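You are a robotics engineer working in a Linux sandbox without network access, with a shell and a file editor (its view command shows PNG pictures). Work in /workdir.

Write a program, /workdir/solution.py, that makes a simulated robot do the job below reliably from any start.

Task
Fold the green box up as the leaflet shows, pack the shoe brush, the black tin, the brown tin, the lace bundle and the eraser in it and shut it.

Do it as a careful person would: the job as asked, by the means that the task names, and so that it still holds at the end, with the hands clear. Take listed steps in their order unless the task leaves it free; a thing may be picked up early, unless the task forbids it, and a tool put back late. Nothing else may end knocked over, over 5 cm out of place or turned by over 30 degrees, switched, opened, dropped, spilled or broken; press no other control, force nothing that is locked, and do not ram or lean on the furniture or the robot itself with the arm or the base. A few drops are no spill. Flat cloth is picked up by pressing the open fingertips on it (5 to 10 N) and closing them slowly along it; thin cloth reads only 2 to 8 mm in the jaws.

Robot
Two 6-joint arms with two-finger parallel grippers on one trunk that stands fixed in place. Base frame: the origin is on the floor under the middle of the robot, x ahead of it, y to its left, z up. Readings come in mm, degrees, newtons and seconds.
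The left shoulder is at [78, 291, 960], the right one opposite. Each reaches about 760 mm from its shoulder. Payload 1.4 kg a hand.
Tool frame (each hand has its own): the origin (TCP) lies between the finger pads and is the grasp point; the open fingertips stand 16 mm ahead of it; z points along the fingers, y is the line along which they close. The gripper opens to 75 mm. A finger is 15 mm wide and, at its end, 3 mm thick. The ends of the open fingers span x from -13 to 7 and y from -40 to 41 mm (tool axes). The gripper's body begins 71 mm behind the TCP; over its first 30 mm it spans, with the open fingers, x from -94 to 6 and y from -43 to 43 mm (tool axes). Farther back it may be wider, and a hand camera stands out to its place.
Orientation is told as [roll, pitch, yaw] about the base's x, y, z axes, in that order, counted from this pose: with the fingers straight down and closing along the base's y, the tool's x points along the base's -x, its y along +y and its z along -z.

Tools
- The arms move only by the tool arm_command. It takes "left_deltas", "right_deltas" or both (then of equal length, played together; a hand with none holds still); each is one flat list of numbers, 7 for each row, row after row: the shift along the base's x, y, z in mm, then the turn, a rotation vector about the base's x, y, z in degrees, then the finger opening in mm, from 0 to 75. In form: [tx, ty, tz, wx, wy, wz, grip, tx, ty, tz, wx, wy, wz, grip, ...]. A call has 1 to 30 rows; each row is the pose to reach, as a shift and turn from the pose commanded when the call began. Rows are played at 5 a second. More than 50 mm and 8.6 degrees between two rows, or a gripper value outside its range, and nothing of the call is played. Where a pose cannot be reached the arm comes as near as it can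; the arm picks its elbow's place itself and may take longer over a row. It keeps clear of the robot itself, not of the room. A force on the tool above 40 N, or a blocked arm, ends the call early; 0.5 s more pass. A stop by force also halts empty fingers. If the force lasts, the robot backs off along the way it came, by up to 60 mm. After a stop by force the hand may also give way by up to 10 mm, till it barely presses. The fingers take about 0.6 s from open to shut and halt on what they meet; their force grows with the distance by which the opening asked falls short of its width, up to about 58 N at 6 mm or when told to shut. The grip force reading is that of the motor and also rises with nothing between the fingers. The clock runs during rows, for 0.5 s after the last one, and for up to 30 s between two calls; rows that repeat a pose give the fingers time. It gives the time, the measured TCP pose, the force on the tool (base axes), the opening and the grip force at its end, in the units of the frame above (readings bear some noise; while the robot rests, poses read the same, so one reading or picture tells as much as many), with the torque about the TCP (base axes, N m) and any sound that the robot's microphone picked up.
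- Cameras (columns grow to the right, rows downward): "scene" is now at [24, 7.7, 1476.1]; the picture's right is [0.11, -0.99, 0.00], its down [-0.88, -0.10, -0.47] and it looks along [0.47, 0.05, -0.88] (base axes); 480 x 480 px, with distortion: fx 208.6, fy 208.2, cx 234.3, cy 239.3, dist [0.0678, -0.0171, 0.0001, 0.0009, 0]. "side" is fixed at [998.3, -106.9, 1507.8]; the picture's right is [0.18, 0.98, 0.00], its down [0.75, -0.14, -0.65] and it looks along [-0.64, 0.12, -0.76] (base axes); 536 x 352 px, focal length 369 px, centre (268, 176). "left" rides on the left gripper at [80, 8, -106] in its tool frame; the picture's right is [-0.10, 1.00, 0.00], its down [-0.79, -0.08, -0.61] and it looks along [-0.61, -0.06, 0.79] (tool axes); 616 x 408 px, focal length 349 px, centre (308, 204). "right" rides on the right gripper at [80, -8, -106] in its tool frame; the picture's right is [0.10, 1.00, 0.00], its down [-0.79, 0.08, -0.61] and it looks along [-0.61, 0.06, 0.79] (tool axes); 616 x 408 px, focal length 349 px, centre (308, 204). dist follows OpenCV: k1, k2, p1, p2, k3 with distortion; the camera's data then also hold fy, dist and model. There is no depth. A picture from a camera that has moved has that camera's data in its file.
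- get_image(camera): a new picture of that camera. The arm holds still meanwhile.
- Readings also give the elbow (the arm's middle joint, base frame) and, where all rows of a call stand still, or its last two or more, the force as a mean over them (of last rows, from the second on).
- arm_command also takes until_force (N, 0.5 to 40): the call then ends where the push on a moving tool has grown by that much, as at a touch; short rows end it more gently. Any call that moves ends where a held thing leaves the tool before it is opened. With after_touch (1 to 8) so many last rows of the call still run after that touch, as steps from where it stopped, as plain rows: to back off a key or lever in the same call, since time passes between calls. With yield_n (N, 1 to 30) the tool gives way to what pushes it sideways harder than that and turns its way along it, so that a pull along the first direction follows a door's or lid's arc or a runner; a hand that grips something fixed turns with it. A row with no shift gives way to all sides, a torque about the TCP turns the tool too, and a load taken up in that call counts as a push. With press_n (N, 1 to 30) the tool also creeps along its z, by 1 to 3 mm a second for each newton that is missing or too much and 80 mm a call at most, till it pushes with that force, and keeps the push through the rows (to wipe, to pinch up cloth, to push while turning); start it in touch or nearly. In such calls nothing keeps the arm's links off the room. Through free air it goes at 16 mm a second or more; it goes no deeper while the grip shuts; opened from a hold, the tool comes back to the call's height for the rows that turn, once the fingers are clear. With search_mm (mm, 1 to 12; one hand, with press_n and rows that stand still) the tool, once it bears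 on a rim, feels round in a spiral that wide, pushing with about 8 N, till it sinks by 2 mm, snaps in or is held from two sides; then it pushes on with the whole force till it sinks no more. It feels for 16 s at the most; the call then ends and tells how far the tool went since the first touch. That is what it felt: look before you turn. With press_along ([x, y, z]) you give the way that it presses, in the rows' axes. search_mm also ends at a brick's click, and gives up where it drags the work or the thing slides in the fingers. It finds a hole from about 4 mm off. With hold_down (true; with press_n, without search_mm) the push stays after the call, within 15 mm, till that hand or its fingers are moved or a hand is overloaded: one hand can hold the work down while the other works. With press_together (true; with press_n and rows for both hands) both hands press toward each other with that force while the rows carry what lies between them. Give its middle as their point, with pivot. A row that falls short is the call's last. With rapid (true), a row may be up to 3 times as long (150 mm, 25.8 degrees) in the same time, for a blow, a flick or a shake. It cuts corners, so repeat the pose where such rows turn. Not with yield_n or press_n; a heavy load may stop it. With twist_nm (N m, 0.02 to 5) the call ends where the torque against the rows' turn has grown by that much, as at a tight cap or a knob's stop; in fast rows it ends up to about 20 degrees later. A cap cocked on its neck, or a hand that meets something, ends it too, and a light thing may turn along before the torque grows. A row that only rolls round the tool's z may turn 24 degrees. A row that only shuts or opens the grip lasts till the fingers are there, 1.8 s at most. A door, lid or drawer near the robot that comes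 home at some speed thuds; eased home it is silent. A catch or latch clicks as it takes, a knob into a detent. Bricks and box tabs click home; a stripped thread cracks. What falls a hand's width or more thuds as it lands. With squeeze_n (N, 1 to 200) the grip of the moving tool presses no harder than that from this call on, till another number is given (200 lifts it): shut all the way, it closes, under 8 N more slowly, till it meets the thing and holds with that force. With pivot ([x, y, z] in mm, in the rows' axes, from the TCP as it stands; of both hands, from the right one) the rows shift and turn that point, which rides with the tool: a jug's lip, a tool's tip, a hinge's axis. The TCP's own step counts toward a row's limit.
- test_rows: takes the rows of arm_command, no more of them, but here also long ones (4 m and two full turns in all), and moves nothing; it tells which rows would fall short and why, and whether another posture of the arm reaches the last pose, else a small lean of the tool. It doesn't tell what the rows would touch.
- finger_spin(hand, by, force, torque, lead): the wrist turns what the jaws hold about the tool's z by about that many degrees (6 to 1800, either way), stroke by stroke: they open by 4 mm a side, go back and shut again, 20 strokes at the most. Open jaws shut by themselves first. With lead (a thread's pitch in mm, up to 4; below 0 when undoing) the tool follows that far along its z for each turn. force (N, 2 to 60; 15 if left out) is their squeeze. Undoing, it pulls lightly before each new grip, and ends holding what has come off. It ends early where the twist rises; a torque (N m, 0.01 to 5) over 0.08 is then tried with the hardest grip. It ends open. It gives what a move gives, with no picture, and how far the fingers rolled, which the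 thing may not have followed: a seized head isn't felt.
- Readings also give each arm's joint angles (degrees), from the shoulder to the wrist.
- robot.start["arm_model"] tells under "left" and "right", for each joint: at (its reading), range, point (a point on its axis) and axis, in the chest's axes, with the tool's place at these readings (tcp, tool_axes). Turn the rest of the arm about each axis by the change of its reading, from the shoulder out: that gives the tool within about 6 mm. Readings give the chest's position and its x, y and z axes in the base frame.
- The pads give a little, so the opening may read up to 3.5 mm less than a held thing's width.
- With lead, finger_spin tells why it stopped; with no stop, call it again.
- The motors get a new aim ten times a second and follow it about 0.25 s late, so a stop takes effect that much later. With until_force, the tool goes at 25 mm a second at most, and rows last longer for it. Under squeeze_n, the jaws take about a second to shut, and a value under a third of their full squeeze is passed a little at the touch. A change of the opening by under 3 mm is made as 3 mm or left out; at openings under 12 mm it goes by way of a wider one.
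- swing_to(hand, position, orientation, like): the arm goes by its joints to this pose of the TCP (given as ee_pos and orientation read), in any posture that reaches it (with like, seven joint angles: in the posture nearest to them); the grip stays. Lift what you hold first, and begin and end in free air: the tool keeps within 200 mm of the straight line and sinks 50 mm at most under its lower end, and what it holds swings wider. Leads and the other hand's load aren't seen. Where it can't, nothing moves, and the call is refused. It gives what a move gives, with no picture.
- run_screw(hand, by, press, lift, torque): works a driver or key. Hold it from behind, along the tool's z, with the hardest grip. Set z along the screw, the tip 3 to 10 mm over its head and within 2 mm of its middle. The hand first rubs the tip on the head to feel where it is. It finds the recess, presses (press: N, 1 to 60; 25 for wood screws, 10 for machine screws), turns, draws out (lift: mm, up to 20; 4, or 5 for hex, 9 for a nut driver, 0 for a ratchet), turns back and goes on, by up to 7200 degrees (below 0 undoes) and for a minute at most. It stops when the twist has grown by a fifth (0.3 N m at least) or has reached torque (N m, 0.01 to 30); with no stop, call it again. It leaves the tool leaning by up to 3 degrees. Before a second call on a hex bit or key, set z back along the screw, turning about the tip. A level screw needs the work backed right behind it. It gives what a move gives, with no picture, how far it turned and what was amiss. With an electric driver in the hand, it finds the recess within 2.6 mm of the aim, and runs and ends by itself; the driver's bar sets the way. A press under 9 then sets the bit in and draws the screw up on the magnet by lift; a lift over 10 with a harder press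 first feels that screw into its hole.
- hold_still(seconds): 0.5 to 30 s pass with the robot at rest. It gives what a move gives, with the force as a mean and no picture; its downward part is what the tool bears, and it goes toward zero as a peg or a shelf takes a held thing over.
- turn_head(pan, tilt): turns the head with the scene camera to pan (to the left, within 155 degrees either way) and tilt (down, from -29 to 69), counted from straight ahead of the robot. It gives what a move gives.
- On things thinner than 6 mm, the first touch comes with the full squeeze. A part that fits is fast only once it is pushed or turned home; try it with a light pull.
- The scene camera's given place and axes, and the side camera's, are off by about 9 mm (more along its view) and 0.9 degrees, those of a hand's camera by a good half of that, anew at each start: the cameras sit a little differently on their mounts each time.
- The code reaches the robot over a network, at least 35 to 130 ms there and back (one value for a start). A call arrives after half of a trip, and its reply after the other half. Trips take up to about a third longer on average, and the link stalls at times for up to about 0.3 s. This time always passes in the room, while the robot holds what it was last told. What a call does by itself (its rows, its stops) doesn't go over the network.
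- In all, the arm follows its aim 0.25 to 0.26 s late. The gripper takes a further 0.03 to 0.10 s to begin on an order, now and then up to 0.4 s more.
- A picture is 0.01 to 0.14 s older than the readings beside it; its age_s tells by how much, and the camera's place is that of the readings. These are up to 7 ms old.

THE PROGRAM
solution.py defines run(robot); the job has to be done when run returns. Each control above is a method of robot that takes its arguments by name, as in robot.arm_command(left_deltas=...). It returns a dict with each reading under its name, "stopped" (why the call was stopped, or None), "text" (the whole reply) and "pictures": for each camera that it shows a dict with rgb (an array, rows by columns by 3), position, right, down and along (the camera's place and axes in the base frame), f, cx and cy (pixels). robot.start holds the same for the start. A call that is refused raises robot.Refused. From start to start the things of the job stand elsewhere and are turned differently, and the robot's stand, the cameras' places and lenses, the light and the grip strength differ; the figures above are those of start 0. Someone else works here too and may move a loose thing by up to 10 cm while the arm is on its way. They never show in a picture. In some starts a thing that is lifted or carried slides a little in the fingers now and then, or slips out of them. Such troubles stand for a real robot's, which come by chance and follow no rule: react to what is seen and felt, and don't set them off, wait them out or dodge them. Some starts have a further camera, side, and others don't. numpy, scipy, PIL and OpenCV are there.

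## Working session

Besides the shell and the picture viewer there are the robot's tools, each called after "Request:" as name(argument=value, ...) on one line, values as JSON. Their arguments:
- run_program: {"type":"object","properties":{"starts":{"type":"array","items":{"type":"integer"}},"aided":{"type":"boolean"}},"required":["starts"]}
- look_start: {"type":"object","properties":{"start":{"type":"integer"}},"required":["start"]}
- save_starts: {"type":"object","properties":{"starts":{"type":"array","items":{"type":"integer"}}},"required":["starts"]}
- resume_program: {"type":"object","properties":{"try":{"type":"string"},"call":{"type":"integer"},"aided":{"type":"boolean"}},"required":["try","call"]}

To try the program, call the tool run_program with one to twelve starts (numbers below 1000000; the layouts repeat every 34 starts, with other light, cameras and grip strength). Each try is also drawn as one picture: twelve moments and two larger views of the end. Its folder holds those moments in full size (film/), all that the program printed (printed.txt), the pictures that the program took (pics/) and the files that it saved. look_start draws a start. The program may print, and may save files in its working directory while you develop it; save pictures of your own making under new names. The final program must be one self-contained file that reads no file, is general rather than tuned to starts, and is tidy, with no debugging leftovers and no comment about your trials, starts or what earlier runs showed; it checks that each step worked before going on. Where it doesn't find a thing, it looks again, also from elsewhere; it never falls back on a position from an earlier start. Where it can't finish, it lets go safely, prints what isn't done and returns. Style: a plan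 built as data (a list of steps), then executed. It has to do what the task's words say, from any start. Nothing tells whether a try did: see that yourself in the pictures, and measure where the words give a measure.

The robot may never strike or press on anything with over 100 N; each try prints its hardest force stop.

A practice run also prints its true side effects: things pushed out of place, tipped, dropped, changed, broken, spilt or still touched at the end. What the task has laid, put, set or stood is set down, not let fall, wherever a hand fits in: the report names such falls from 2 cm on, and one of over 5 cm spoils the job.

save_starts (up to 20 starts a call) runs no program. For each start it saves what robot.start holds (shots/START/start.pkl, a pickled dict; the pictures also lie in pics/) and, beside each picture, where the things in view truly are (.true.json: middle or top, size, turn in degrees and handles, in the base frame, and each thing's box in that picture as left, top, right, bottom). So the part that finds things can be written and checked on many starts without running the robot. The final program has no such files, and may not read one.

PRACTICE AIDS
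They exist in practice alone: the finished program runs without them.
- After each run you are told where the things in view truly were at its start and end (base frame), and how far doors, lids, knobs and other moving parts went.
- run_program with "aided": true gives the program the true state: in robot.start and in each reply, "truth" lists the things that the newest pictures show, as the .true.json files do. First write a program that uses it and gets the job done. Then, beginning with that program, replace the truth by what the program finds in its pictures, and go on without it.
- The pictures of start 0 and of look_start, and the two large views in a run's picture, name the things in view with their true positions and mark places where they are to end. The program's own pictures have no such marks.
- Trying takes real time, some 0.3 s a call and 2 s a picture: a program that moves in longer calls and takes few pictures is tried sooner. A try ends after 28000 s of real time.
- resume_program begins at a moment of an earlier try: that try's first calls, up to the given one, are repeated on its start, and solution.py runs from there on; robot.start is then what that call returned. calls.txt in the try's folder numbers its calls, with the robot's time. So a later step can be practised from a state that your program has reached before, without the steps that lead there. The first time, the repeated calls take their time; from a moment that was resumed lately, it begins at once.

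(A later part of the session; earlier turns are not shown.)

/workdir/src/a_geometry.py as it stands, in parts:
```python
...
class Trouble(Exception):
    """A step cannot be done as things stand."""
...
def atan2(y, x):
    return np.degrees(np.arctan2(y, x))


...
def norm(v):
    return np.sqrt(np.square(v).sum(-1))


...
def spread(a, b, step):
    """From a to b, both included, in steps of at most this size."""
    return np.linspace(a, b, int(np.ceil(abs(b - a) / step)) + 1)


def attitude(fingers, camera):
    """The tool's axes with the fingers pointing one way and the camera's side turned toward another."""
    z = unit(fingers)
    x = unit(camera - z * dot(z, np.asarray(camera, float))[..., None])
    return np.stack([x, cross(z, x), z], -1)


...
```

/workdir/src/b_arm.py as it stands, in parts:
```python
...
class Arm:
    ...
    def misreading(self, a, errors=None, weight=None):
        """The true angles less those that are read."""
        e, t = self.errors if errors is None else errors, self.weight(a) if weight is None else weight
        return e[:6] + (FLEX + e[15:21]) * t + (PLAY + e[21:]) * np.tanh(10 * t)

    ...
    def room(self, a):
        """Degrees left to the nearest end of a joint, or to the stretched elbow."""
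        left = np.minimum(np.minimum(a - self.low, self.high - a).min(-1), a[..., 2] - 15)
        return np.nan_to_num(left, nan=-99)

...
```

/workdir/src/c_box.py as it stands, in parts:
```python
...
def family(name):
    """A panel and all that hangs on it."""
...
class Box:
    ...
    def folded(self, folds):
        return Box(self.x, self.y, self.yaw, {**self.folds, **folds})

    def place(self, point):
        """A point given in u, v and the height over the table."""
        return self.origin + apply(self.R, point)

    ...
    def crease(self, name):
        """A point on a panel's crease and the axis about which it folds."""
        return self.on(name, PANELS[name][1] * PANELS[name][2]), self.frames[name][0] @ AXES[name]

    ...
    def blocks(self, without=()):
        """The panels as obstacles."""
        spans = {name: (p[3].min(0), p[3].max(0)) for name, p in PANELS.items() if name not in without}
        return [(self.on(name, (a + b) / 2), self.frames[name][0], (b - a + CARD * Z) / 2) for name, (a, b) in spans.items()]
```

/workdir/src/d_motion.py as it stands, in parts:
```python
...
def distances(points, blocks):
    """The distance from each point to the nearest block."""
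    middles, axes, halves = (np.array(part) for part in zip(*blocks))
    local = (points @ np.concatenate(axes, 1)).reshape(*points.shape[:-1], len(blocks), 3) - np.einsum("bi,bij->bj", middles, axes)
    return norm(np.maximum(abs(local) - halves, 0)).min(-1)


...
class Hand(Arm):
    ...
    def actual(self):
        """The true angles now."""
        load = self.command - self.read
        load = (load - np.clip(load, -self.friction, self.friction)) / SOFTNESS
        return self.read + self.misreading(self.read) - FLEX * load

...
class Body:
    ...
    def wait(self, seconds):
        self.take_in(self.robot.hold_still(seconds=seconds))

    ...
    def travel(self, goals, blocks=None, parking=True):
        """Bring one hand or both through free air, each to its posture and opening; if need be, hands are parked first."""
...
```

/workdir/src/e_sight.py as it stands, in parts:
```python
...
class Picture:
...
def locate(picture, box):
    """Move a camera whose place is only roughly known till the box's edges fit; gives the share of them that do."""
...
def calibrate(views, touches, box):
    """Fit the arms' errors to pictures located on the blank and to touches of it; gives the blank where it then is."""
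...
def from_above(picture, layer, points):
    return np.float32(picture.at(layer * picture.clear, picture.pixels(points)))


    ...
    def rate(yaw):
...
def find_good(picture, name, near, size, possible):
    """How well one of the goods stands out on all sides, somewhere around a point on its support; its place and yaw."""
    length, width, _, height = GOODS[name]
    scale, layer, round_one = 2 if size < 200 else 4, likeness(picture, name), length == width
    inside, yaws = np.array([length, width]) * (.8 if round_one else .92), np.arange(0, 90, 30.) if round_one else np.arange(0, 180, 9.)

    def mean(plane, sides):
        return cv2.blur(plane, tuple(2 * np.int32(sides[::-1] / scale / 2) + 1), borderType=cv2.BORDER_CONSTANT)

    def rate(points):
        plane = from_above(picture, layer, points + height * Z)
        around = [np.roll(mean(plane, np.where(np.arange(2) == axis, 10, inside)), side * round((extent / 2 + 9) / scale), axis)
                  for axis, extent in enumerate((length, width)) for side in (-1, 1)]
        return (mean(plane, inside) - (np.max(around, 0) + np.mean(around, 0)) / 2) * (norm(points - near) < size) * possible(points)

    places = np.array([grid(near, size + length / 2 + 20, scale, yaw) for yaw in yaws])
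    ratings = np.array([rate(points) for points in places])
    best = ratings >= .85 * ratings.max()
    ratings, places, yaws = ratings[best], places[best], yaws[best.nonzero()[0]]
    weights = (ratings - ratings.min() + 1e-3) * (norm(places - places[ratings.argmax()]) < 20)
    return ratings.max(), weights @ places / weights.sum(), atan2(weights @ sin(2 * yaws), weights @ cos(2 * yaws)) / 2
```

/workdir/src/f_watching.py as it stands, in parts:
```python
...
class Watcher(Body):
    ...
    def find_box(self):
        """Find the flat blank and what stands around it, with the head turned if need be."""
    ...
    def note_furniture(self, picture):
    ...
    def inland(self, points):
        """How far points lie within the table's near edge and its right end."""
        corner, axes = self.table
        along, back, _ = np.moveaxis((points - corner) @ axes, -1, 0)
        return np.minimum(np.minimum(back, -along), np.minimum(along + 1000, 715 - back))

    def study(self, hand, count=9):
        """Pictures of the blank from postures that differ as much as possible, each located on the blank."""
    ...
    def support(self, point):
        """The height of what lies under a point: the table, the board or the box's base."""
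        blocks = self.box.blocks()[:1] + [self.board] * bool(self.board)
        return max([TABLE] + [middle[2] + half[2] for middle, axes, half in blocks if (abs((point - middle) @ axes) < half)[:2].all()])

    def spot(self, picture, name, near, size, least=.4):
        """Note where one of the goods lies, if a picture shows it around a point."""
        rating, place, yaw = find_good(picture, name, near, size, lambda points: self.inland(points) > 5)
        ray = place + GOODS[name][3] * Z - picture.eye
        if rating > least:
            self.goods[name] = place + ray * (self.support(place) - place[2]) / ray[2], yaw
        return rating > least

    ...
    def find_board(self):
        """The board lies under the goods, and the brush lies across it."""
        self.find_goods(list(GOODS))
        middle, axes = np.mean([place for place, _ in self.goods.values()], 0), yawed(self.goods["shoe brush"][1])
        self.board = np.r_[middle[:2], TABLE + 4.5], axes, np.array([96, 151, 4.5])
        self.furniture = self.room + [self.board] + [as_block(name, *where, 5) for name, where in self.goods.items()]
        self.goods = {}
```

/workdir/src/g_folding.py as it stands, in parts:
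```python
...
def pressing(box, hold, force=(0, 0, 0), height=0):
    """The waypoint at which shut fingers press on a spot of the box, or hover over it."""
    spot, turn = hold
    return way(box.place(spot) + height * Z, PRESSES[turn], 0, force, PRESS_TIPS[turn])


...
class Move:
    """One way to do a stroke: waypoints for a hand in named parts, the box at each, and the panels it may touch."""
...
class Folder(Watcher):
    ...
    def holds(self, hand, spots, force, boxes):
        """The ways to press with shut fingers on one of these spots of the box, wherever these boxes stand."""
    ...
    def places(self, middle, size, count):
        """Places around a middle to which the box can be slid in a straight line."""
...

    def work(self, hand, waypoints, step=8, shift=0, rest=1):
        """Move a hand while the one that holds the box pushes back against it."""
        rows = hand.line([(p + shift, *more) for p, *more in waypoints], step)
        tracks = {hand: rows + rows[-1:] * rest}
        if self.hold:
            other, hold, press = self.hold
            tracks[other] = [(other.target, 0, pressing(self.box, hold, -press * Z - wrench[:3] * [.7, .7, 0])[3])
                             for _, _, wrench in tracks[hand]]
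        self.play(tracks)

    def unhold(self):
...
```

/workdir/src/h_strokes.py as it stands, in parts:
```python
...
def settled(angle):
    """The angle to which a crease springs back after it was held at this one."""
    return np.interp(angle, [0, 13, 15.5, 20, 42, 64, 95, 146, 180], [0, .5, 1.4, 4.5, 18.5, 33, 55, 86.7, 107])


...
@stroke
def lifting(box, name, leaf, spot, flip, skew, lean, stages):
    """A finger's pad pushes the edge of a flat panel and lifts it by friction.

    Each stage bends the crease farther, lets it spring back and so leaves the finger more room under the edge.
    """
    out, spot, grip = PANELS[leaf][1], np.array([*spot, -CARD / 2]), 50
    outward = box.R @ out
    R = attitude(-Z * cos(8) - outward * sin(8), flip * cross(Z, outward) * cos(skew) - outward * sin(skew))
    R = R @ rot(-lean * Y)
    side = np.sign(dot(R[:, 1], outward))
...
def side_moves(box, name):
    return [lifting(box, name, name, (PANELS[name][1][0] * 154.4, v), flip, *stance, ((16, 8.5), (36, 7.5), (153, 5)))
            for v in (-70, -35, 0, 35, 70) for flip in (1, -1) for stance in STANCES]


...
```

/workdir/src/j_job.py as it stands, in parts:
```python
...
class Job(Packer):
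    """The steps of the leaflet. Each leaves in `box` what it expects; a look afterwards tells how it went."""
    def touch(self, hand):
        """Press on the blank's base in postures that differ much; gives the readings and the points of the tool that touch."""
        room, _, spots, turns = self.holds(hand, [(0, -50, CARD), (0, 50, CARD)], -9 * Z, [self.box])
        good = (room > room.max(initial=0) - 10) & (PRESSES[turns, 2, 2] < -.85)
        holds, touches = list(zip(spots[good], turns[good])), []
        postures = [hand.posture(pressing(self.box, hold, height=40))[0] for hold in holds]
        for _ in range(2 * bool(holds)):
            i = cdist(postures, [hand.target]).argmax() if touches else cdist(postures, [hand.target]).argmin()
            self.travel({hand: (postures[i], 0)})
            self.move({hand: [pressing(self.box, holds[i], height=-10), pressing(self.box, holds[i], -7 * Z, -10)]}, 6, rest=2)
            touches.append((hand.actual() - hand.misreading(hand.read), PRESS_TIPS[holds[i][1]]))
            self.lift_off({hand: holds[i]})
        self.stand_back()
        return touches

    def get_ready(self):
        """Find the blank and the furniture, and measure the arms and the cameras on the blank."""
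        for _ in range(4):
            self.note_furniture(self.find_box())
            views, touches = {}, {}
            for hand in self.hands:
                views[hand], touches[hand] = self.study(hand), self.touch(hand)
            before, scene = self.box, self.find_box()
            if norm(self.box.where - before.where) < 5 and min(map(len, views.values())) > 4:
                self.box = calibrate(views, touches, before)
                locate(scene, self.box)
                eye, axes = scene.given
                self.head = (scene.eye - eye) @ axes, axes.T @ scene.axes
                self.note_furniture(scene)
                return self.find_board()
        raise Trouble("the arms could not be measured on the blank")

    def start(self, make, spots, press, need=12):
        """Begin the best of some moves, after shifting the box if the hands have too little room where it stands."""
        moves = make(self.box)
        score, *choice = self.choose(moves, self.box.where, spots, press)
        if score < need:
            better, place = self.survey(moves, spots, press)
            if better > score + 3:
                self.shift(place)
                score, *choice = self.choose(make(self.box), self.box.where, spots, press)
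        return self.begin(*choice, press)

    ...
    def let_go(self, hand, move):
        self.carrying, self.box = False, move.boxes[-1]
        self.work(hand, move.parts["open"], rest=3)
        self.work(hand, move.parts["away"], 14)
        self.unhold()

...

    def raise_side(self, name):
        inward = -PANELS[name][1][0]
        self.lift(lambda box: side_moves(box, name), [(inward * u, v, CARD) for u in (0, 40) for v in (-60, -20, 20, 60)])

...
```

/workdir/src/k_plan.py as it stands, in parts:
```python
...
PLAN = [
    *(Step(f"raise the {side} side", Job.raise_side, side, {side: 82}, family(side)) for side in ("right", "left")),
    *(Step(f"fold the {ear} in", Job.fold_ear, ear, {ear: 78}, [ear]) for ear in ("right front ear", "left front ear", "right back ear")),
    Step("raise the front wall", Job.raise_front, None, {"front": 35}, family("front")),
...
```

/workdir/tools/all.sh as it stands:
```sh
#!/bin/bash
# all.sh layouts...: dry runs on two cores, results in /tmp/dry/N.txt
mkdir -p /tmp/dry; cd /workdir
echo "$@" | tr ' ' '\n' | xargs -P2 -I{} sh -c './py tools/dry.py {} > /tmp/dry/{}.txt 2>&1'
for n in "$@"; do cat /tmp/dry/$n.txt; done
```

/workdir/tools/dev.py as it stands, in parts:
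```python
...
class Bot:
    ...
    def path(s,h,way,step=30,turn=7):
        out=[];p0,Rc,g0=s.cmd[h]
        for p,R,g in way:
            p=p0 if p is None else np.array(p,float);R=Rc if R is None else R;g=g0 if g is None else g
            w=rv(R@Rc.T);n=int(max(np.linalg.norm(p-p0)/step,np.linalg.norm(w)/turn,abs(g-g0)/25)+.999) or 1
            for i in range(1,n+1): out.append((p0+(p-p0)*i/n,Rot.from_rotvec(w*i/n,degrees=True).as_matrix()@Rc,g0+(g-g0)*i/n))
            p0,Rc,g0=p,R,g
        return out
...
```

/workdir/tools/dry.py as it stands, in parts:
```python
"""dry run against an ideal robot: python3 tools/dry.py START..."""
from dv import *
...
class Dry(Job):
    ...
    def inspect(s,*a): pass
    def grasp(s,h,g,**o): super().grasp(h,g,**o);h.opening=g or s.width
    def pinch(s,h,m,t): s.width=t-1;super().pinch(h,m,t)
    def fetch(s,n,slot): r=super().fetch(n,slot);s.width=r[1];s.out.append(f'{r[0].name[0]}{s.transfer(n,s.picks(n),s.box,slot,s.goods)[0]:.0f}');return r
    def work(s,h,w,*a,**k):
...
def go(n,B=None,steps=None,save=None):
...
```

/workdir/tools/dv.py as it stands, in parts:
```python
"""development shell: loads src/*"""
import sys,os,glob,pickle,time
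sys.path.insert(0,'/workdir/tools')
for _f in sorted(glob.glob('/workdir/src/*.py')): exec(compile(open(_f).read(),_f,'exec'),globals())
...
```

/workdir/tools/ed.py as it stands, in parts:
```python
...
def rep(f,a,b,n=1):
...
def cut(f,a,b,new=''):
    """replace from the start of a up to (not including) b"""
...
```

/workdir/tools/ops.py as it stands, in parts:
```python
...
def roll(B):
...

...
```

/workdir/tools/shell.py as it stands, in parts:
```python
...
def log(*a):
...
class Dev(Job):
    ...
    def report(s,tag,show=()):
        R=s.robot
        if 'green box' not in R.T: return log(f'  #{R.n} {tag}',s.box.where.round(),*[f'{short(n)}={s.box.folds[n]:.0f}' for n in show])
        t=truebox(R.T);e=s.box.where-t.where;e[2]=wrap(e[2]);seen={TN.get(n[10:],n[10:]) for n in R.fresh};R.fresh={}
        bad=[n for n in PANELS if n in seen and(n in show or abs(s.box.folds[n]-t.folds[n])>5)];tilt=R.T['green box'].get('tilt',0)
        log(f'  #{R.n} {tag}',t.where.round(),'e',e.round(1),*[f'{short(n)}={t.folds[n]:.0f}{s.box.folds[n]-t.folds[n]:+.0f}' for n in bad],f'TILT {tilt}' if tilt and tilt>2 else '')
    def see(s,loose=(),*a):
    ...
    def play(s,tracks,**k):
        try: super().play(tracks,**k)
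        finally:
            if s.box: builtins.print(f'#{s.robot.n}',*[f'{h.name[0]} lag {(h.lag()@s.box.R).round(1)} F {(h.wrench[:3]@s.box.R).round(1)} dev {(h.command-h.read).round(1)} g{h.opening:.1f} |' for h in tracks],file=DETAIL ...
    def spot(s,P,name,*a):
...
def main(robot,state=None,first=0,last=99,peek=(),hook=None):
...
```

```bash
cd /workdir; cat tools/ed.py; cat > /tmp/e.py <<'E'
from ed import *
rep('h','''@stroke
def lifting(''','''@stroke
def spanning(box, name, v, flip, lean, top):
    """One finger stands on the base while the other one squeezes the edge of a flat side; the hand tilts and bends it up."""
    out, axis = PANELS[name][1], box.crease(name)[1]
    outward, stand = box.R @ out, box.place(89 * out + (0, v, CARD))
    level = attitude(-Z, flip * axis) @ rot(-lean * Y)
    side = np.sign(dot(level[:, 1], outward))
    move = Move(family(name) + ["base"], abs(lean) / 5 + (50 - top) / 2)

    def add(part, angle, press, moment=0., grip=None, height=0):
        now = box.folded({name: angle})
        chord = now.on(name, 154.4 * out + (0, v, -CARD / 2)) - stand
        R = rot(atan2(chord[2], dot(chord, outward)) * axis) @ level
        tip = np.array([6.5 * np.sign(lean), -side * (grip or norm(chord)) / 2, 16])
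        move.add(part, now, stand + height * Z, R, grip or 50, -press * Z, tip, moment * axis)

    flat, rest = box.folds[name], settled(top)
    for part, press, height in (("near", 0, 30), ("press", 0, 5), ("press", 3, 0), ("press", 17, 0)):
        add(part, flat, press, -.02 * press, 75, height)
    add("squeeze", flat, 17, -.3)
    add("start", flat + 3, 18, .1)
    for angle in spread(flat + 3, top, 3)[1:]:
        add("lift", angle, 16, min(.025 * (angle - flat), .26))
    for angle in spread(top, rest, 6)[1:]:
        add("ease", angle, 12, .2 * (angle - rest) / (top - rest))
    add("open", rest, 2, grip=75)
    add("away", rest, 0, grip=75, height=45)
    return move


def span_moves(box, name):
    return [spanning(box, name, v, flip, lean, top) for v in (-65, 0, 65) for flip in (1, -1) for lean in (0, 15, -15, 28)
            for top in (50, 36)]


@stroke
def lifting(''')
rep('h','((16, 8.5), (36, 7.5), (153, 5))','((153, 3.5),)')
rep('j','''    def raise_side(self, name):''','''    def start_side(self, name):
        hand, move = self.start(lambda box: span_moves(box, name), None, 0)
        self.work(hand, move.parts["press"], 4, rest=2)
        self.move({hand: move.parts["squeeze"]}, rest=6, squeeze_n=7)
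        self.work(hand, move.parts["start"], rest=2)
        self.grasp(hand, hand.grip, squeeze_n=14)
        if hand.opening < 53:
            raise Trouble("the finger slipped off the card's edge")
        self.work(hand, move.parts["lift"], 5)
        self.wait(5)
        self.work(hand, move.parts["ease"])
        self.let_go(hand, move)

    def raise_side(self, name):''')
rep('j','''        self.work(hand, move.parts["open"], rest=3)
''','''        self.move({hand: move.parts["open"]}, rest=3, squeeze_n=200) if not self.hold else self.work(hand, move.parts["open"], rest=3)
''')
rep('k','''    *(Step(f"raise the {side} side", Job.raise_side, side, {side: 82}, family(side)) for side in ("right", "left")),
''','''    *(Step(f"bend the {side} side up", Job.start_side, side, {side: 12}, [side]) for side in ("right", "left")),
    *(Step(f"raise the {side} side", Job.raise_side, side, {side: 82}, family(side)) for side in ("right", "left")),
''')
cut('j','        for _ in range(4):\n            self.note_furniture','    def start(self','''        for _ in range(4):
            self.note_furniture(self.find_box())
            views = {hand: self.study(hand) for hand in self.hands}
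            before, scene = self.box, self.find_box()
            if norm(self.box.where - before.where) < 5 and min(map(len, views.values())) > 4:
                break
        else:
            raise Trouble("the arms could not be measured on the blank")
        self.box = calibrate(views, dict.fromkeys(self.hands, ()), before)
        self.box = calibrate(views, {hand: self.touch(hand) for hand in self.hands}, before)
        locate(scene, self.box)
        eye, axes = scene.given
        self.head = (scene.eye - eye) @ axes, axes.T @ scene.axes
        self.note_furniture(scene)
        self.see()
        self.find_board()

''')
rep('j','''            self.move({hand: [pressing(self.box, holds[i], height=-10), pressing(self.box, holds[i], -7 * Z, -10)]}, 6, rest=2)
''','''            self.press({hand: holds[i]}, 12)
''')
E
./py /tmp/e.py; grep -n "def get_ready" -A22 src/j_job.py | head -30
```

```text
"""exact replacements in src files"""
import glob
def rep(f,a,b,n=1):
    p=glob.glob(f'/workdir/src/{f}_*.py')[0] if len(f)==1 else '/workdir/'+f;s=open(p).read()
    assert s.count(a)==n,(f,s.count(a),a[:70]);open(p,'w').write(s.replace(a,b))
def cut(f,a,b,new=''):
    """replace from the start of a up to (not including) b"""
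    p=glob.glob(f'/workdir/src/{f}_*.py')[0] if len(f)==1 else '/workdir/'+f;s=open(p).read()
    assert s.count(a)==1,(f,s.count(a),a[:70]);i=s.index(a);j=s.index(b,i+1) if b else len(s);open(p,'w').write(s[:i]+new+s[j:]);return s[i:j]
28:    def get_ready(self):
29-        """Find the blank and the furniture, and measure the arms and the cameras on the blank."""
30-        for _ in range(4):
31-            self.note_furniture(self.find_box())
32-            views = {hand: self.study(hand) for hand in self.hands}
33-            before, scene = self.box, self.find_box()
34-            if norm(self.box.where - before.where) < 5 and min(map(len, views.values())) > 4:
35-                break
36-        else:
37-            raise Trouble("the arms could not be measured on the blank")
38-        self.box = calibrate(views, dict.fromkeys(self.hands, ()), before)
39-        self.box = calibrate(views, {hand: self.touch(hand) for hand in self.hands}, before)
40-        locate(scene, self.box)
41-        eye, axes = scene.given
42-        self.head = (scene.eye - eye) @ axes, axes.T @ scene.axes
43-        self.note_furniture(scene)
44-        self.see()
45-        self.find_board()
46-
47-    def start(self, make, spots, press, need=12):
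48-        """Begin the best of some moves, after shifting the box if the hands have too little room where it stands."""
49-        moves = make(self.box)
50-        score, *choice = self.choose(moves, self.box.where, spots, press)
```

```bash
cd /workdir; cat > /tmp/e.py <<'E'
from ed import *
rep('j','''        self.move({hand: move.parts["open"]}, rest=3, squeeze_n=200) if not self.hold else self.work(hand, move.parts["open"], rest=3)
''','''        self.work(hand, move.parts["open"], rest=3, squeeze_n=200)
''')
rep('j','''self.move({hand: move.parts["squeeze"]}, rest=6, squeeze_n=7)''','''self.work(hand, move.parts["squeeze"], rest=6, squeeze_n=7)''')
rep('g','def work(self, hand, waypoints, step=8, shift=0, rest=1):','def work(self, hand, waypoints, step=8, shift=0, rest=1, **options):')
rep('g','''        self.play(tracks)
''','''        self.play(tracks, **options)
''')
rep('k','''    *(Step(f"bend the {side} side up", Job.start_side, side, {side: 12}, [side]) for side in ("right", "left")),
    *(Step(f"raise the {side} side", Job.raise_side, side, {side: 82}, family(side)) for side in ("right", "left")),
''','''    *(step for side in ("right", "left") for step in (
        Step(f"bend the {side} side off the table", Job.start_side, side, {side: 12}, [side]),
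        Step(f"raise the {side} side", Job.raise_side, side, {side: 82}, family(side)))),
''')
rep('j','''            self.travel({hand: (postures[i], 0)})
            self.press({hand: holds[i]}, 12)
            touches.append((hand.actual() - hand.misreading(hand.read), PRESS_TIPS[holds[i][1]]))
''','''            self.travel({hand: (postures[i], 0)})
            with contextlib.suppress(Trouble):
                self.press({hand: holds[i]}, 9)
                touches.append((hand.actual() - hand.misreading(hand.read), PRESS_TIPS[holds[i][1]]))
''')
# goods
rep('e','''    def rate(points):
        plane = from_above(picture, layer, points + height * Z)
        around = [np.roll(mean(plane, np.where(np.arange(2) == axis, 10, inside)), side * round((extent / 2 + 9) / scale), axis)
''','''    def rate(points):
        plane, seen = (from_above(picture, part, points + height * Z) for part in (layer, 1))
        around = [np.roll(mean(plane + .4 * (1 - seen), np.where(np.arange(2) == axis, 10, inside)), side * round((extent / 2 + 9) / scale), axis)
''')
rep('e','''        return (mean(plane, inside) - (np.max(around, 0) + np.mean(around, 0)) / 2) * (norm(points - near) < size) * possible(points)
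''','''        return (mean(plane, inside) - (np.max(around, 0) + np.mean(around, 0)) / 2) * (norm(points - near) < size)
''')
rep('e','''    best = ratings >= .85 * ratings.max()
''','''    ratings[ratings > .1] *= possible(places[ratings > .1])
    best = ratings >= .85 * ratings.max()
''')
rep('f','''    def spot(self, picture''','''    def bare(self, points):
        """Whether a thing could lie at these points: on the table, and clear of what stands around."""
        return (self.inland(points) > 25) & (distances(points, self.room[1:]) > 25)

    def spot(self, picture''')
rep('f','lambda points: self.inland(points) > 5','self.bare',2)
rep('f','''        blocks = self.box.blocks()[:1] + [self.board] * bool(self.board)
''','''        blocks = [self.box.blocks()[0], self.board or (np.r_[point[:2], TABLE + 4.5], np.eye(3), np.full(3, 4.5))]
''')
rep('f','''        self.goods = {}
''','')
rep('tools/shell.py','''        try: super().play(tracks,**k)
''','''        was=copy.deepcopy(s.hands)
        try: super().play(tracks,**k)
        except Trouble:
            pickle.dump((was,{h.name:t for h,t in tracks.items()},s.reply['text'],s.hands),open(f'stop_{s.robot.n}.pkl','wb'));raise
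''')
rep('tools/shell.py',"g{h.opening:.1f} |'","g{h.opening:.1f}/{s.reply[h.name+\"_grip_force\"]:.0f} |'")
rep('tools/shell.py',"if n in seen and(n in show or abs(s.box.folds[n]-t.folds[n])>5)]","if n in seen and(n in show or abs(s.box.folds[n]-t.folds[n])>(13 if n in('top','inner') else 7.5))]")
rep('tools/shell.py',"log(f'  #{R.n} {tag}',t.where.round(),'e',e.round(1),","if bad or tilt>2 or tag<'see 0.7' or norm(e-getattr(s,'e0',99))>5: s.e0=e;log(f'  #{R.n} {tag}',t.where.round(),'e',e.round(),")
rep('tools/dry.py',"s.width=t-1;super().pinch(h,m,t)","s.width=t-1;super().pinch(h,m,t)\n    def start_side(s,n): s.width=60;super().start_side(n)")
rep('tools/dry.py',"h.opening=g or s.width","h.opening=60 if g==50 else g or s.width")
E
./py /tmp/e.py; for n in 3 1 2 10; do ./py -c "
from dry import *
print($n,end=') ');go($n,steps=range(4))" & [ $n = 1 ] && wait; done; wait
```

```text
3) 0: l30 | 1) 0: l30 | 1: l30 | 1: l29 | 2: l30 | 2: l30 | 3: r24 | cpu 3 rows 498
3: r29 | cpu 3 rows 496
2) 0: l30 | 1: l29 | 2: l30 | 3: r27 | cpu 3 rows 546
10) 0: >-51,-46,-12 l30 | 1: l21 | 2: >40,21,24 l30 r20 | 3: r24 | cpu 18 rows 636
```

```bash
cd /workdir; cat > solution.py <<'E'
import sys
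sys.path.insert(0,'/workdir/tools')
from shell import *
def run(robot): main(robot,last=3,peek=(0,2))
E
./py -c "import solution" && echo ok; rm -f /tmp/dry/*; (nice tools/all.sh 0 5 7 8 10 20 24 26 30 33 14 13 > /tmp/all.txt 2>&1 &)
```

```text
ok
```

Request:
run_program(starts=[1,2,12], aided=true)

```text
start 1: the program ran to its end; ended at 313 s after 210 calls; force stops 0; side effects: none; picture: runs/073_start1/film.png
truly, at the start (base frame, mm): green box middle [345.0, 188.0, 741.0], turned 59.0 degrees; shoe brush middle [599.0, -74.0, 760.0], turned -45.0 degrees; green box inside top [344.0, 189.0, 743.0], turned 59.0 degrees; black tin middle [635.0, 25.0, 759.0], turned -45.0 degrees; brown tin middle [698.0, -39.0, 759.0], turned -45.0 degrees; lace bundle middle [500.0, -116.0, 758.0], turned -45.0 degrees; eraser middle [569.0, -186.0, 759.0], turned -45.0 degrees; green box left side middle [279.0, 78.0, 741.0], turned to 0.0 degrees (shut 90.0, open 0.0); green box back wall middle [244.0, 249.0, 741.0], turned to -0.0 degrees (shut 90.0, open 0.0); green box left back ear middle [178.0, 139.0, 741.0], turned to 0.0 degrees (shut 90.0, open 0.0); green box front wall middle [447.0, 127.0, 741.0], turned to -0.0 degrees (shut 90.0, open 0.0); green box left front ear middle [380.0, 17.0, 741.0], turned to -0.0 degrees (shut 90.0, open 0.0); green box wall top middle [472.0, 111.0, 741.0], turned to -0.0 degrees (shut 90.0, open 0.0); green box right side middle [411.0, 298.0, 741.0], turned to 0.0 degrees (shut 90.0, open 0.0); green box right back ear middle [311.0, 358.0, 741.0], turned to 0.0 degrees (shut 90.0, open 0.0); green box inner wall middle [497.0, 96.0, 741.0], turned to -0.0 degrees (shut 90.0, open 0.0)
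truly, at the end (base frame, mm): green box middle [344.0, 184.0, 741.0], turned 58.0 degrees; shoe brush middle [599.0, -74.0, 760.0], turned -45.0 degrees; green box inside top [343.0, 185.0, 743.0], turned 58.0 degrees; black tin middle [635.0, 25.0, 759.0], turned -45.0 degrees; brown tin middle [698.0, -39.0, 759.0], turned -45.0 degrees; lace bundle middle [500.0, -116.0, 758.0], turned -45.0 degrees; eraser middle [569.0, -186.0, 759.0], turned -45.0 degrees; green box right back ear middle [311.0, 355.0, 743.0], turned to 0.1 degrees (shut 90.0, open 0.0); green box right lid wing middle [206.0, 408.0, 742.0], turned to 0.1 degrees (shut 90.0, open 0.0); green box back wall middle [244.0, 246.0, 742.0], turned to 0.0 degrees (shut 90.0, open 0.0); green box lid middle [147.0, 306.0, 742.0], turned to -0.0 degrees (shut 90.0, open 0.0); green box right side middle [412.0, 294.0, 743.0], turned to 3.3 degrees (shut 90.0, open 0.0); green box left front ear middle [378.0, 14.0, 742.0], turned to 0.1 degrees (shut 90.0, open 0.0); green box left side middle [277.0, 75.0, 742.0], turned to 0.1 degrees (shut 90.0, open 0.0); green box front wall middle [445.0, 122.0, 742.0], turned to 0.1 degrees (shut 90.0, open 0.0); green box left lid wing middle [83.0, 207.0, 742.0], turned to -0.0 degrees (shut 90.0, open 0.0)
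truly, parts that move: green box left side turns from 90 (shut) to 0 (open) degrees: 0 at the start, 0 to 0.1 on the way, 0.1 at the end; green box back wall turns from 90 (shut) to 0 (open) degrees: -0 at the start, -0 to 0.1 on the way, 0 at the end; green box left back ear turns from 90 (shut) to 0 (open) degrees: 0 at the start, 0 to 0 on the way, 0 at the end; green box front wall turns from 90 (shut) to 0 (open) degrees: -0 at the start, -0 to 0.3 on the way, 0.1 at the end; green box left front ear turns from 90 (shut) to 0 (open) degrees: -0 at the start, -0 to 0.1 on the way, 0.1 at the end; green box wall top turns from 90 (shut) to 0 (open) degrees: -0 at the start, -0 to -0 on the way, -0 at the end; green box right side turns from 90 (shut) to 0 (open) degrees: 0 at the start, 0 to 7.2 on the way, 3.3 at the end; green box right back ear turns from 90 (shut) to 0 (open) degrees: 0 at the start, 0 to 0.1 on the way, 0.1 at the end
stopped at 0: could not bend the right side off the table t=312 real=425

start 2: the program ran to its end; ended at 593 s after 364 calls; force stops 0; side effects: none; picture: runs/073_start2/film.png
truly, at the start (base frame, mm): green box middle [299.0, 164.0, 741.0], turned 66.0 degrees; shoe brush middle [590.0, -86.0, 760.0], turned -47.0 degrees; green box inside top [298.0, 165.0, 743.0], turned 66.0 degrees; black tin middle [630.0, 12.0, 759.0], turned -47.0 degrees; brown tin middle [691.0, -54.0, 759.0], turned -47.0 degrees; lace bundle middle [490.0, -124.0, 758.0], turned -47.0 degrees; eraser middle [557.0, -196.0, 759.0], turned -47.0 degrees; green box front wall middle [408.0, 116.0, 741.0], turned to -0.0 degrees (shut 90.0, open 0.0); green box left side middle [248.0, 47.0, 741.0], turned to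 0.0 degrees (shut 90.0, open 0.0); green box wall top middle [435.0, 104.0, 741.0], turned to -0.0 degrees (shut 90.0, open 0.0); green box left front ear middle [355.0, -1.0, 741.0], turned to -0.0 degrees (shut 90.0, open 0.0); green box back wall middle [191.0, 212.0, 741.0], turned to -0.0 degrees (shut 90.0, open 0.0); green box right side middle [351.0, 281.0, 741.0], turned to 0.0 degrees (shut 90.0, open 0.0); green box inner wall middle [462.0, 92.0, 741.0], turned to -0.0 degrees (shut 90.0, open 0.0); green box left back ear middle [140.0, 94.0, 741.0], turned to 0.0 degrees (shut 90.0, open 0.0); green box right front ear middle [459.0, 234.0, 741.0], turned to -0.0 degrees (shut 90.0, open 0.0)
truly, at the end (base frame, mm): green box middle [380.0, 173.0, 741.0], turned 61.0 degrees; shoe brush middle [590.0, -86.0, 760.0], turned -47.0 degrees; green box inside top [379.0, 173.0, 743.0], turned 61.0 degrees; black tin middle [630.0, 12.0, 759.0], turned -47.0 degrees; brown tin middle [691.0, -54.0, 759.0], turned -47.0 degrees; lace bundle middle [490.0, -124.0, 758.0], turned -47.0 degrees; eraser middle [557.0, -196.0, 759.0], turned -47.0 degrees; green box left side middle [318.0, 61.0, 745.0], turned to 8.4 degrees (shut 90.0, open 0.0); green box left front ear middle [420.0, 4.0, 745.0], turned to 0.2 degrees (shut 90.0, open 0.0); green box right back ear middle [333.0, 326.0, 767.0], turned to -13.5 degrees (shut 90.0, open 0.0); green box left back ear middle [215.0, 119.0, 745.0], turned to 0.0 degrees (shut 90.0, open 0.0); green box back wall middle [277.0, 231.0, 741.0], turned to 0.0 degrees (shut 90.0, open 0.0); green box right lid wing middle [234.0, 390.0, 742.0], turned to 0.0 degrees (shut 90.0, open 0.0); green box lid middle [179.0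, 286.0, 741.0], turned to -0.0 degrees (shut 90.0, open 0.0); green box right side middle [431.0, 263.0, 768.0], turned to 84.9 degrees (shut 90.0, open 0.0); green box front wall middle [483.0, 115.0, 742.0], turned to 0.1 degrees (shut 90.0, open 0.0)
truly, parts that move: green box front wall turns from 90 (shut) to 0 (open) degrees: -0 at the start, -0 to 0.8 on the way, 0.1 at the end; green box left side turns from 90 (shut) to 0 (open) degrees: 0 at the start, 0 to 16.1 on the way, 8.4 at the end; green box wall top turns from 90 (shut) to 0 (open) degrees: -0 at the start, -0 to -0 on the way, -0 at the end; green box left front ear turns from 90 (shut) to 0 (open) degrees: -0 at the start, -0 to 0.2 on the way, 0.2 at the end; green box back wall turns from 90 (shut) to 0 (open) degrees: -0 at the start, -0.9 to 0.1 on the way, 0 at the end; green box right side turns from 90 (shut) to 0 (open) degrees: 0 at the start, 0 to 147.2 on the way, 84.9 at the end; green box inner wall turns from 90 (shut) to 0 (open) degrees: -0 at the start, -0 to -0 on the way, -0 at the end; green box left back ear turns from 90 (shut) to 0 (open) degrees: 0 at the start, 0 to 0 on the way, 0 at the end
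stopped at 2: could not bend the left side off the table t=592 real=803

start 12: the program ran to its end; ended at 372 s after 231 calls; force stops 0; side effects: none; picture: runs/073_start12/film.png
truly, at the start (base frame, mm): green box middle [339.0, 81.0, 741.0], turned 39.0 degrees; shoe brush middle [586.0, -159.0, 760.0], turned -49.0 degrees; green box inside top [338.0, 82.0, 743.0], turned 39.0 degrees; black tin middle [628.0, -63.0, 759.0], turned -49.0 degrees; brown tin middle [687.0, -131.0, 759.0], turned -49.0 degrees; lace bundle middle [484.0, -194.0, 758.0], turned -49.0 degrees; eraser middle [548.0, -268.0, 759.0], turned -49.0 degrees; green box left side middle [239.0, 0.0, 741.0], turned to 0.0 degrees (shut 90.0, open 0.0); green box back wall middle [264.0, 173.0, 741.0], turned to -0.0 degrees (shut 90.0, open 0.0); green box left back ear middle [165.0, 92.0, 741.0], turned to 0.0 degrees (shut 90.0, open 0.0); green box left front ear middle [313.0, -91.0, 741.0], turned to -0.0 degrees (shut 90.0, open 0.0); green box front wall middle [413.0, -11.0, 741.0], turned to -0.0 degrees (shut 90.0, open 0.0); green box right side middle [438.0, 161.0, 741.0], turned to 0.0 degrees (shut 90.0, open 0.0); green box right back ear middle [364.0, 253.0, 741.0], turned to 0.0 degrees (shut 90.0, open 0.0); green box lid middle [193.0, 261.0, 741.0], turned to 0.0 degrees (shut 90.0, open 0.0); green box wall top middle [432.0, -34.0, 741.0], turned to -0.0 degrees (shut 90.0, open 0.0)
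truly, at the end (base frame, mm): green box middle [340.0, 80.0, 741.0], turned 39.0 degrees; shoe brush middle [586.0, -159.0, 760.0], turned -49.0 degrees; green box inside top [339.0, 81.0, 743.0], turned 39.0 degrees; black tin middle [628.0, -63.0, 759.0], turned -49.0 degrees; brown tin middle [687.0, -131.0, 759.0], turned -49.0 degrees; lace bundle middle [484.0, -194.0, 758.0], turned -49.0 degrees; eraser middle [548.0, -268.0, 759.0], turned -49.0 degrees; green box right back ear middle [366.0, 251.0, 744.0], turned to 0.1 degrees (shut 90.0, open 0.0); green box right lid wing middle [286.0, 337.0, 742.0], turned to 0.0 degrees (shut 90.0, open 0.0); green box left front ear middle [313.0, -92.0, 742.0], turned to 0.2 degrees (shut 90.0, open 0.0); green box back wall middle [266.0, 172.0, 742.0], turned to 0.0 degrees (shut 90.0, open 0.0); green box lid middle [196.0, 261.0, 742.0], turned to -0.0 degrees (shut 90.0, open 0.0); green box right side middle [440.0, 159.0, 744.0], turned to 5.7 degrees (shut 90.0, open 0.0); green box wall top middle [432.0, -36.0, 742.0], turned to -0.0 degrees (shut 90.0, open 0.0); green box front wall middle [413.0, -13.0, 742.0], turned to 0.3 degrees (shut 90.0, open 0.0); green box inner wall middle [450.0, -59.0, 742.0], turned to -0.0 degrees (shut 90.0, open 0.0)
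truly, parts that move: green box left side turns from 90 (shut) to 0 (open) degrees: 0 at the start, 0 to 0 on the way, 0 at the end; green box back wall turns from 90 (shut) to 0 (open) degrees: -0 at the start, -0 to 0.1 on the way, 0 at the end; green box left back ear turns from 90 (shut) to 0 (open) degrees: 0 at the start, 0 to 0 on the way, 0 at the end; green box left front ear turns from 90 (shut) to 0 (open) degrees: -0 at the start, -0 to 0.2 on the way, 0.2 at the end; green box front wall turns from 90 (shut) to 0 (open) degrees: -0 at the start, -0 to 0.3 on the way, 0.3 at the end; green box right side turns from 90 (shut) to 0 (open) degrees: 0 at the start, 0 to 9 on the way, 5.7 at the end; green box right back ear turns from 90 (shut) to 0 (open) degrees: 0 at the start, 0 to 0.1 on the way, 0.1 at the end; green box lid turns from 90 (shut) to 0 (open) degrees: 0 at the start, -0.1 to 0 on the way, -0 at the end
stopped at 0: could not bend the right side off the table t=372 real=511
```

```bash
cd /workdir; cut -c1-120 runs/073_start12/log.txt | head -32;  cut -c1-120 runs/073_start2/log.txt | head -24; n=$(grep -m1 -o "^0 .*#[0-9]*" runs/073_start12/log.txt | grep -o "[0-9]*$"); awk -v a=$n '{k=substr($1,2)+0; if(k>a+4&&k<a+24) print}' runs/073_start12/detail.txt | cut -c1-110
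```

```text
  #72 see 0.94 p23 [339.  81.  39.] e [-6.  3.  1.] 
   spot sb [-4.  5.] 1
   spot bt [-21. -17.] 0
   spot bt [-5.  4.] 0
   spot eraser [-3.  1.] 9
   spot lb [-8. -4.] -7
   miss lb
   miss lb
  #85 ready [339.  81.  39.] e [-6.  3.  1.] 
0 bend the right side off the table #85 t=184 real=225 cpu=11 rows=677
  go l30 [spanning, right, -65, -1, 0, 50] None
    #91 l lag [ 0.9 -0.6  0.3] g74.8
    #93 l lag [-0.6 -0.1 -0. ] g65.0
    #95 l lag [-0.6 -0.4 -0.1] g65.0 right=3
    #98 l lag [ 1.1 -0.7  1.9] g49.3 right=0
    #101 l lag [ 1.5 -1.   1. ] g49.9
    #103 l lag [-2.6 -0.7 -3. ] g74.8
    #105 l lag [ 0.4  0.3 -0.2] g75.1
  #110 see 0.98 p42 [338.  80.  39.] e [-3.  3.  0.] right=0-0 
  go l30 [spanning, right, 0, -1, 0, 50] None
    #116 l lag [ 1.2 -1.3  0. ] g74.8
    #118 l lag [ 0.1 -0.9 -0.2] g66.1 [340.  81.  39.]
    #120 l lag [-0.1 -1.4 -0.2] g66.1 right=3
    #123 l lag [ 1.1 -0.3  1.6] g49.0 right=0
    #126 l lag [ 1.2 -0.9  0.7] g49.6
    #128 l lag [-3.8 -0.7 -2.9] g74.8
    #130 l lag [-1.1 -0.1 -1.1] g75.1
  #135 see 0.98 p55 [339.  81.  39.] e [-3.  2.  0.] right=0-0 
  go l30 [spanning, right, 65, -1, 0, 50] None
    #141 l lag [ 1.8 -2.4  0. ] g74.8
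    #143 l lag [ 0.4 -1.6 -0.3] g66.4 [341.  81.  39.]
    #145 l lag [ 0.1 -2.  -0.2] g66.4 right=3
  #72 see 0.94 p22 [299. 164.  66.] e [-3.  2.  0.] 
   spot bt [-19. -20.] 0
   spot lb [-2. -4.] -15
   spot eraser [-5. -2.] 11
   spot lb [-4. -5.] -4
  #78 ready [299. 164.  66.] e [-3.  2.  0.] 
0 bend the right side off the table #78 t=178 real=216 cpu=10 rows=659
  go l30 [spanning, right, 0, -1, 0, 50] None
    #84 l lag [ 1.1 -3.5  0.2] g74.7
    #86 l lag [-1.1 -3.  -0.1] g65.0
    #88 l lag [-1.4 -3.2  0.1] g65.0 right=3
    #91 l lag [ 0.9 -1.   1.5] g51.4
    #94 l lag [ 0.2 -2.5  0.7] g51.8
    #96 l lag [-2.9 -1.4 -1.9] g74.9 [300. 163.  66.]
    #98 l lag [ 0.4 -1.9 -1.5] g75.0
  #103 see 0.97 p38 [300. 163.  66.] e [-3.  1.  0.] right=4+0 
  go l27 [spanning, right, -65, -1, 15, 50] None
    #109 l lag [ 2.8 -6.4  1.2] g74.9
    #111 l lag [ 0.8 -6.2  1.1] g67.5
    #113 l lag [ 1.  -6.2  0.8] g67.4 right=8
    #116 l lag [ 0.2 -5.1  2. ] g50.4
    #119 l lag [-0.8 -5.9  1.4] g50.9
    #121 l lag [-5.1 -5.5 -1.6] g74.9
    #123 l lag [-1.9 -2.3 -2.8] g74.9
#90 l lag [ 0.9 -0.6  0.3] F [  0.   0. -17.] dev [ 0.1  5.5  2.7 -4.9  0.1  0.5] g74.8/0 |
#92 l lag [-0.6 -0.  -0. ] F [  0.   0. -17.] dev [-0.2  4.7  2.7 -4.6  0.3  0.1] g65.0/10 |
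#94 l lag [-0.6 -0.4 -0.1] F [  0.   0. -18.] dev [-0.2  4.6  3.2 -5.9  1.8 -0.1] g65.0/9 |
#96 l lag [-0.5 -0.5 -0.2] F [  0.   0. -18.] dev [-0.2  4.6  3.2 -5.9  1.8 -0.1] g65.0/9 |
#97 l lag [ 1.1 -0.7  1.9] F [  0.   0. -16.] dev [ 0.   4.5  2.9 -2.7 -6.8 -1.9] g49.3/0 |
#100 l lag [ 1.5 -1.   1. ] F [  0.   0. -12.] dev [ 0.6  3.6  1.6 -1.9 -3.1 -0.6] g49.9/0 |
#102 l lag [-2.6 -0.6 -3. ] F [ 0.  0. -2.] dev [ 0.2  1.1  0.2 -0.4 -1.6 -0. ] g74.8/0 |
#104 l lag [ 0.4  0.3 -0.2] F [0. 0. 0.] dev [ 0.2 -0.6 -0.2  0.2 -0.2  0.2] g75.1/0 |
#106 l lag [ 4.1 -1.7  0.8] F [0. 0. 0.] dev [ 0.3  0.  -0.2  0.4 -0.2  0.5] g75.1/0 |
#107 r lag [ 1.9 -1.5  0.8] F [0. 0. 0.] dev [ 0.1 -0.  -0.2  0.8  0.3 -0.3] g75.1/0 |
```

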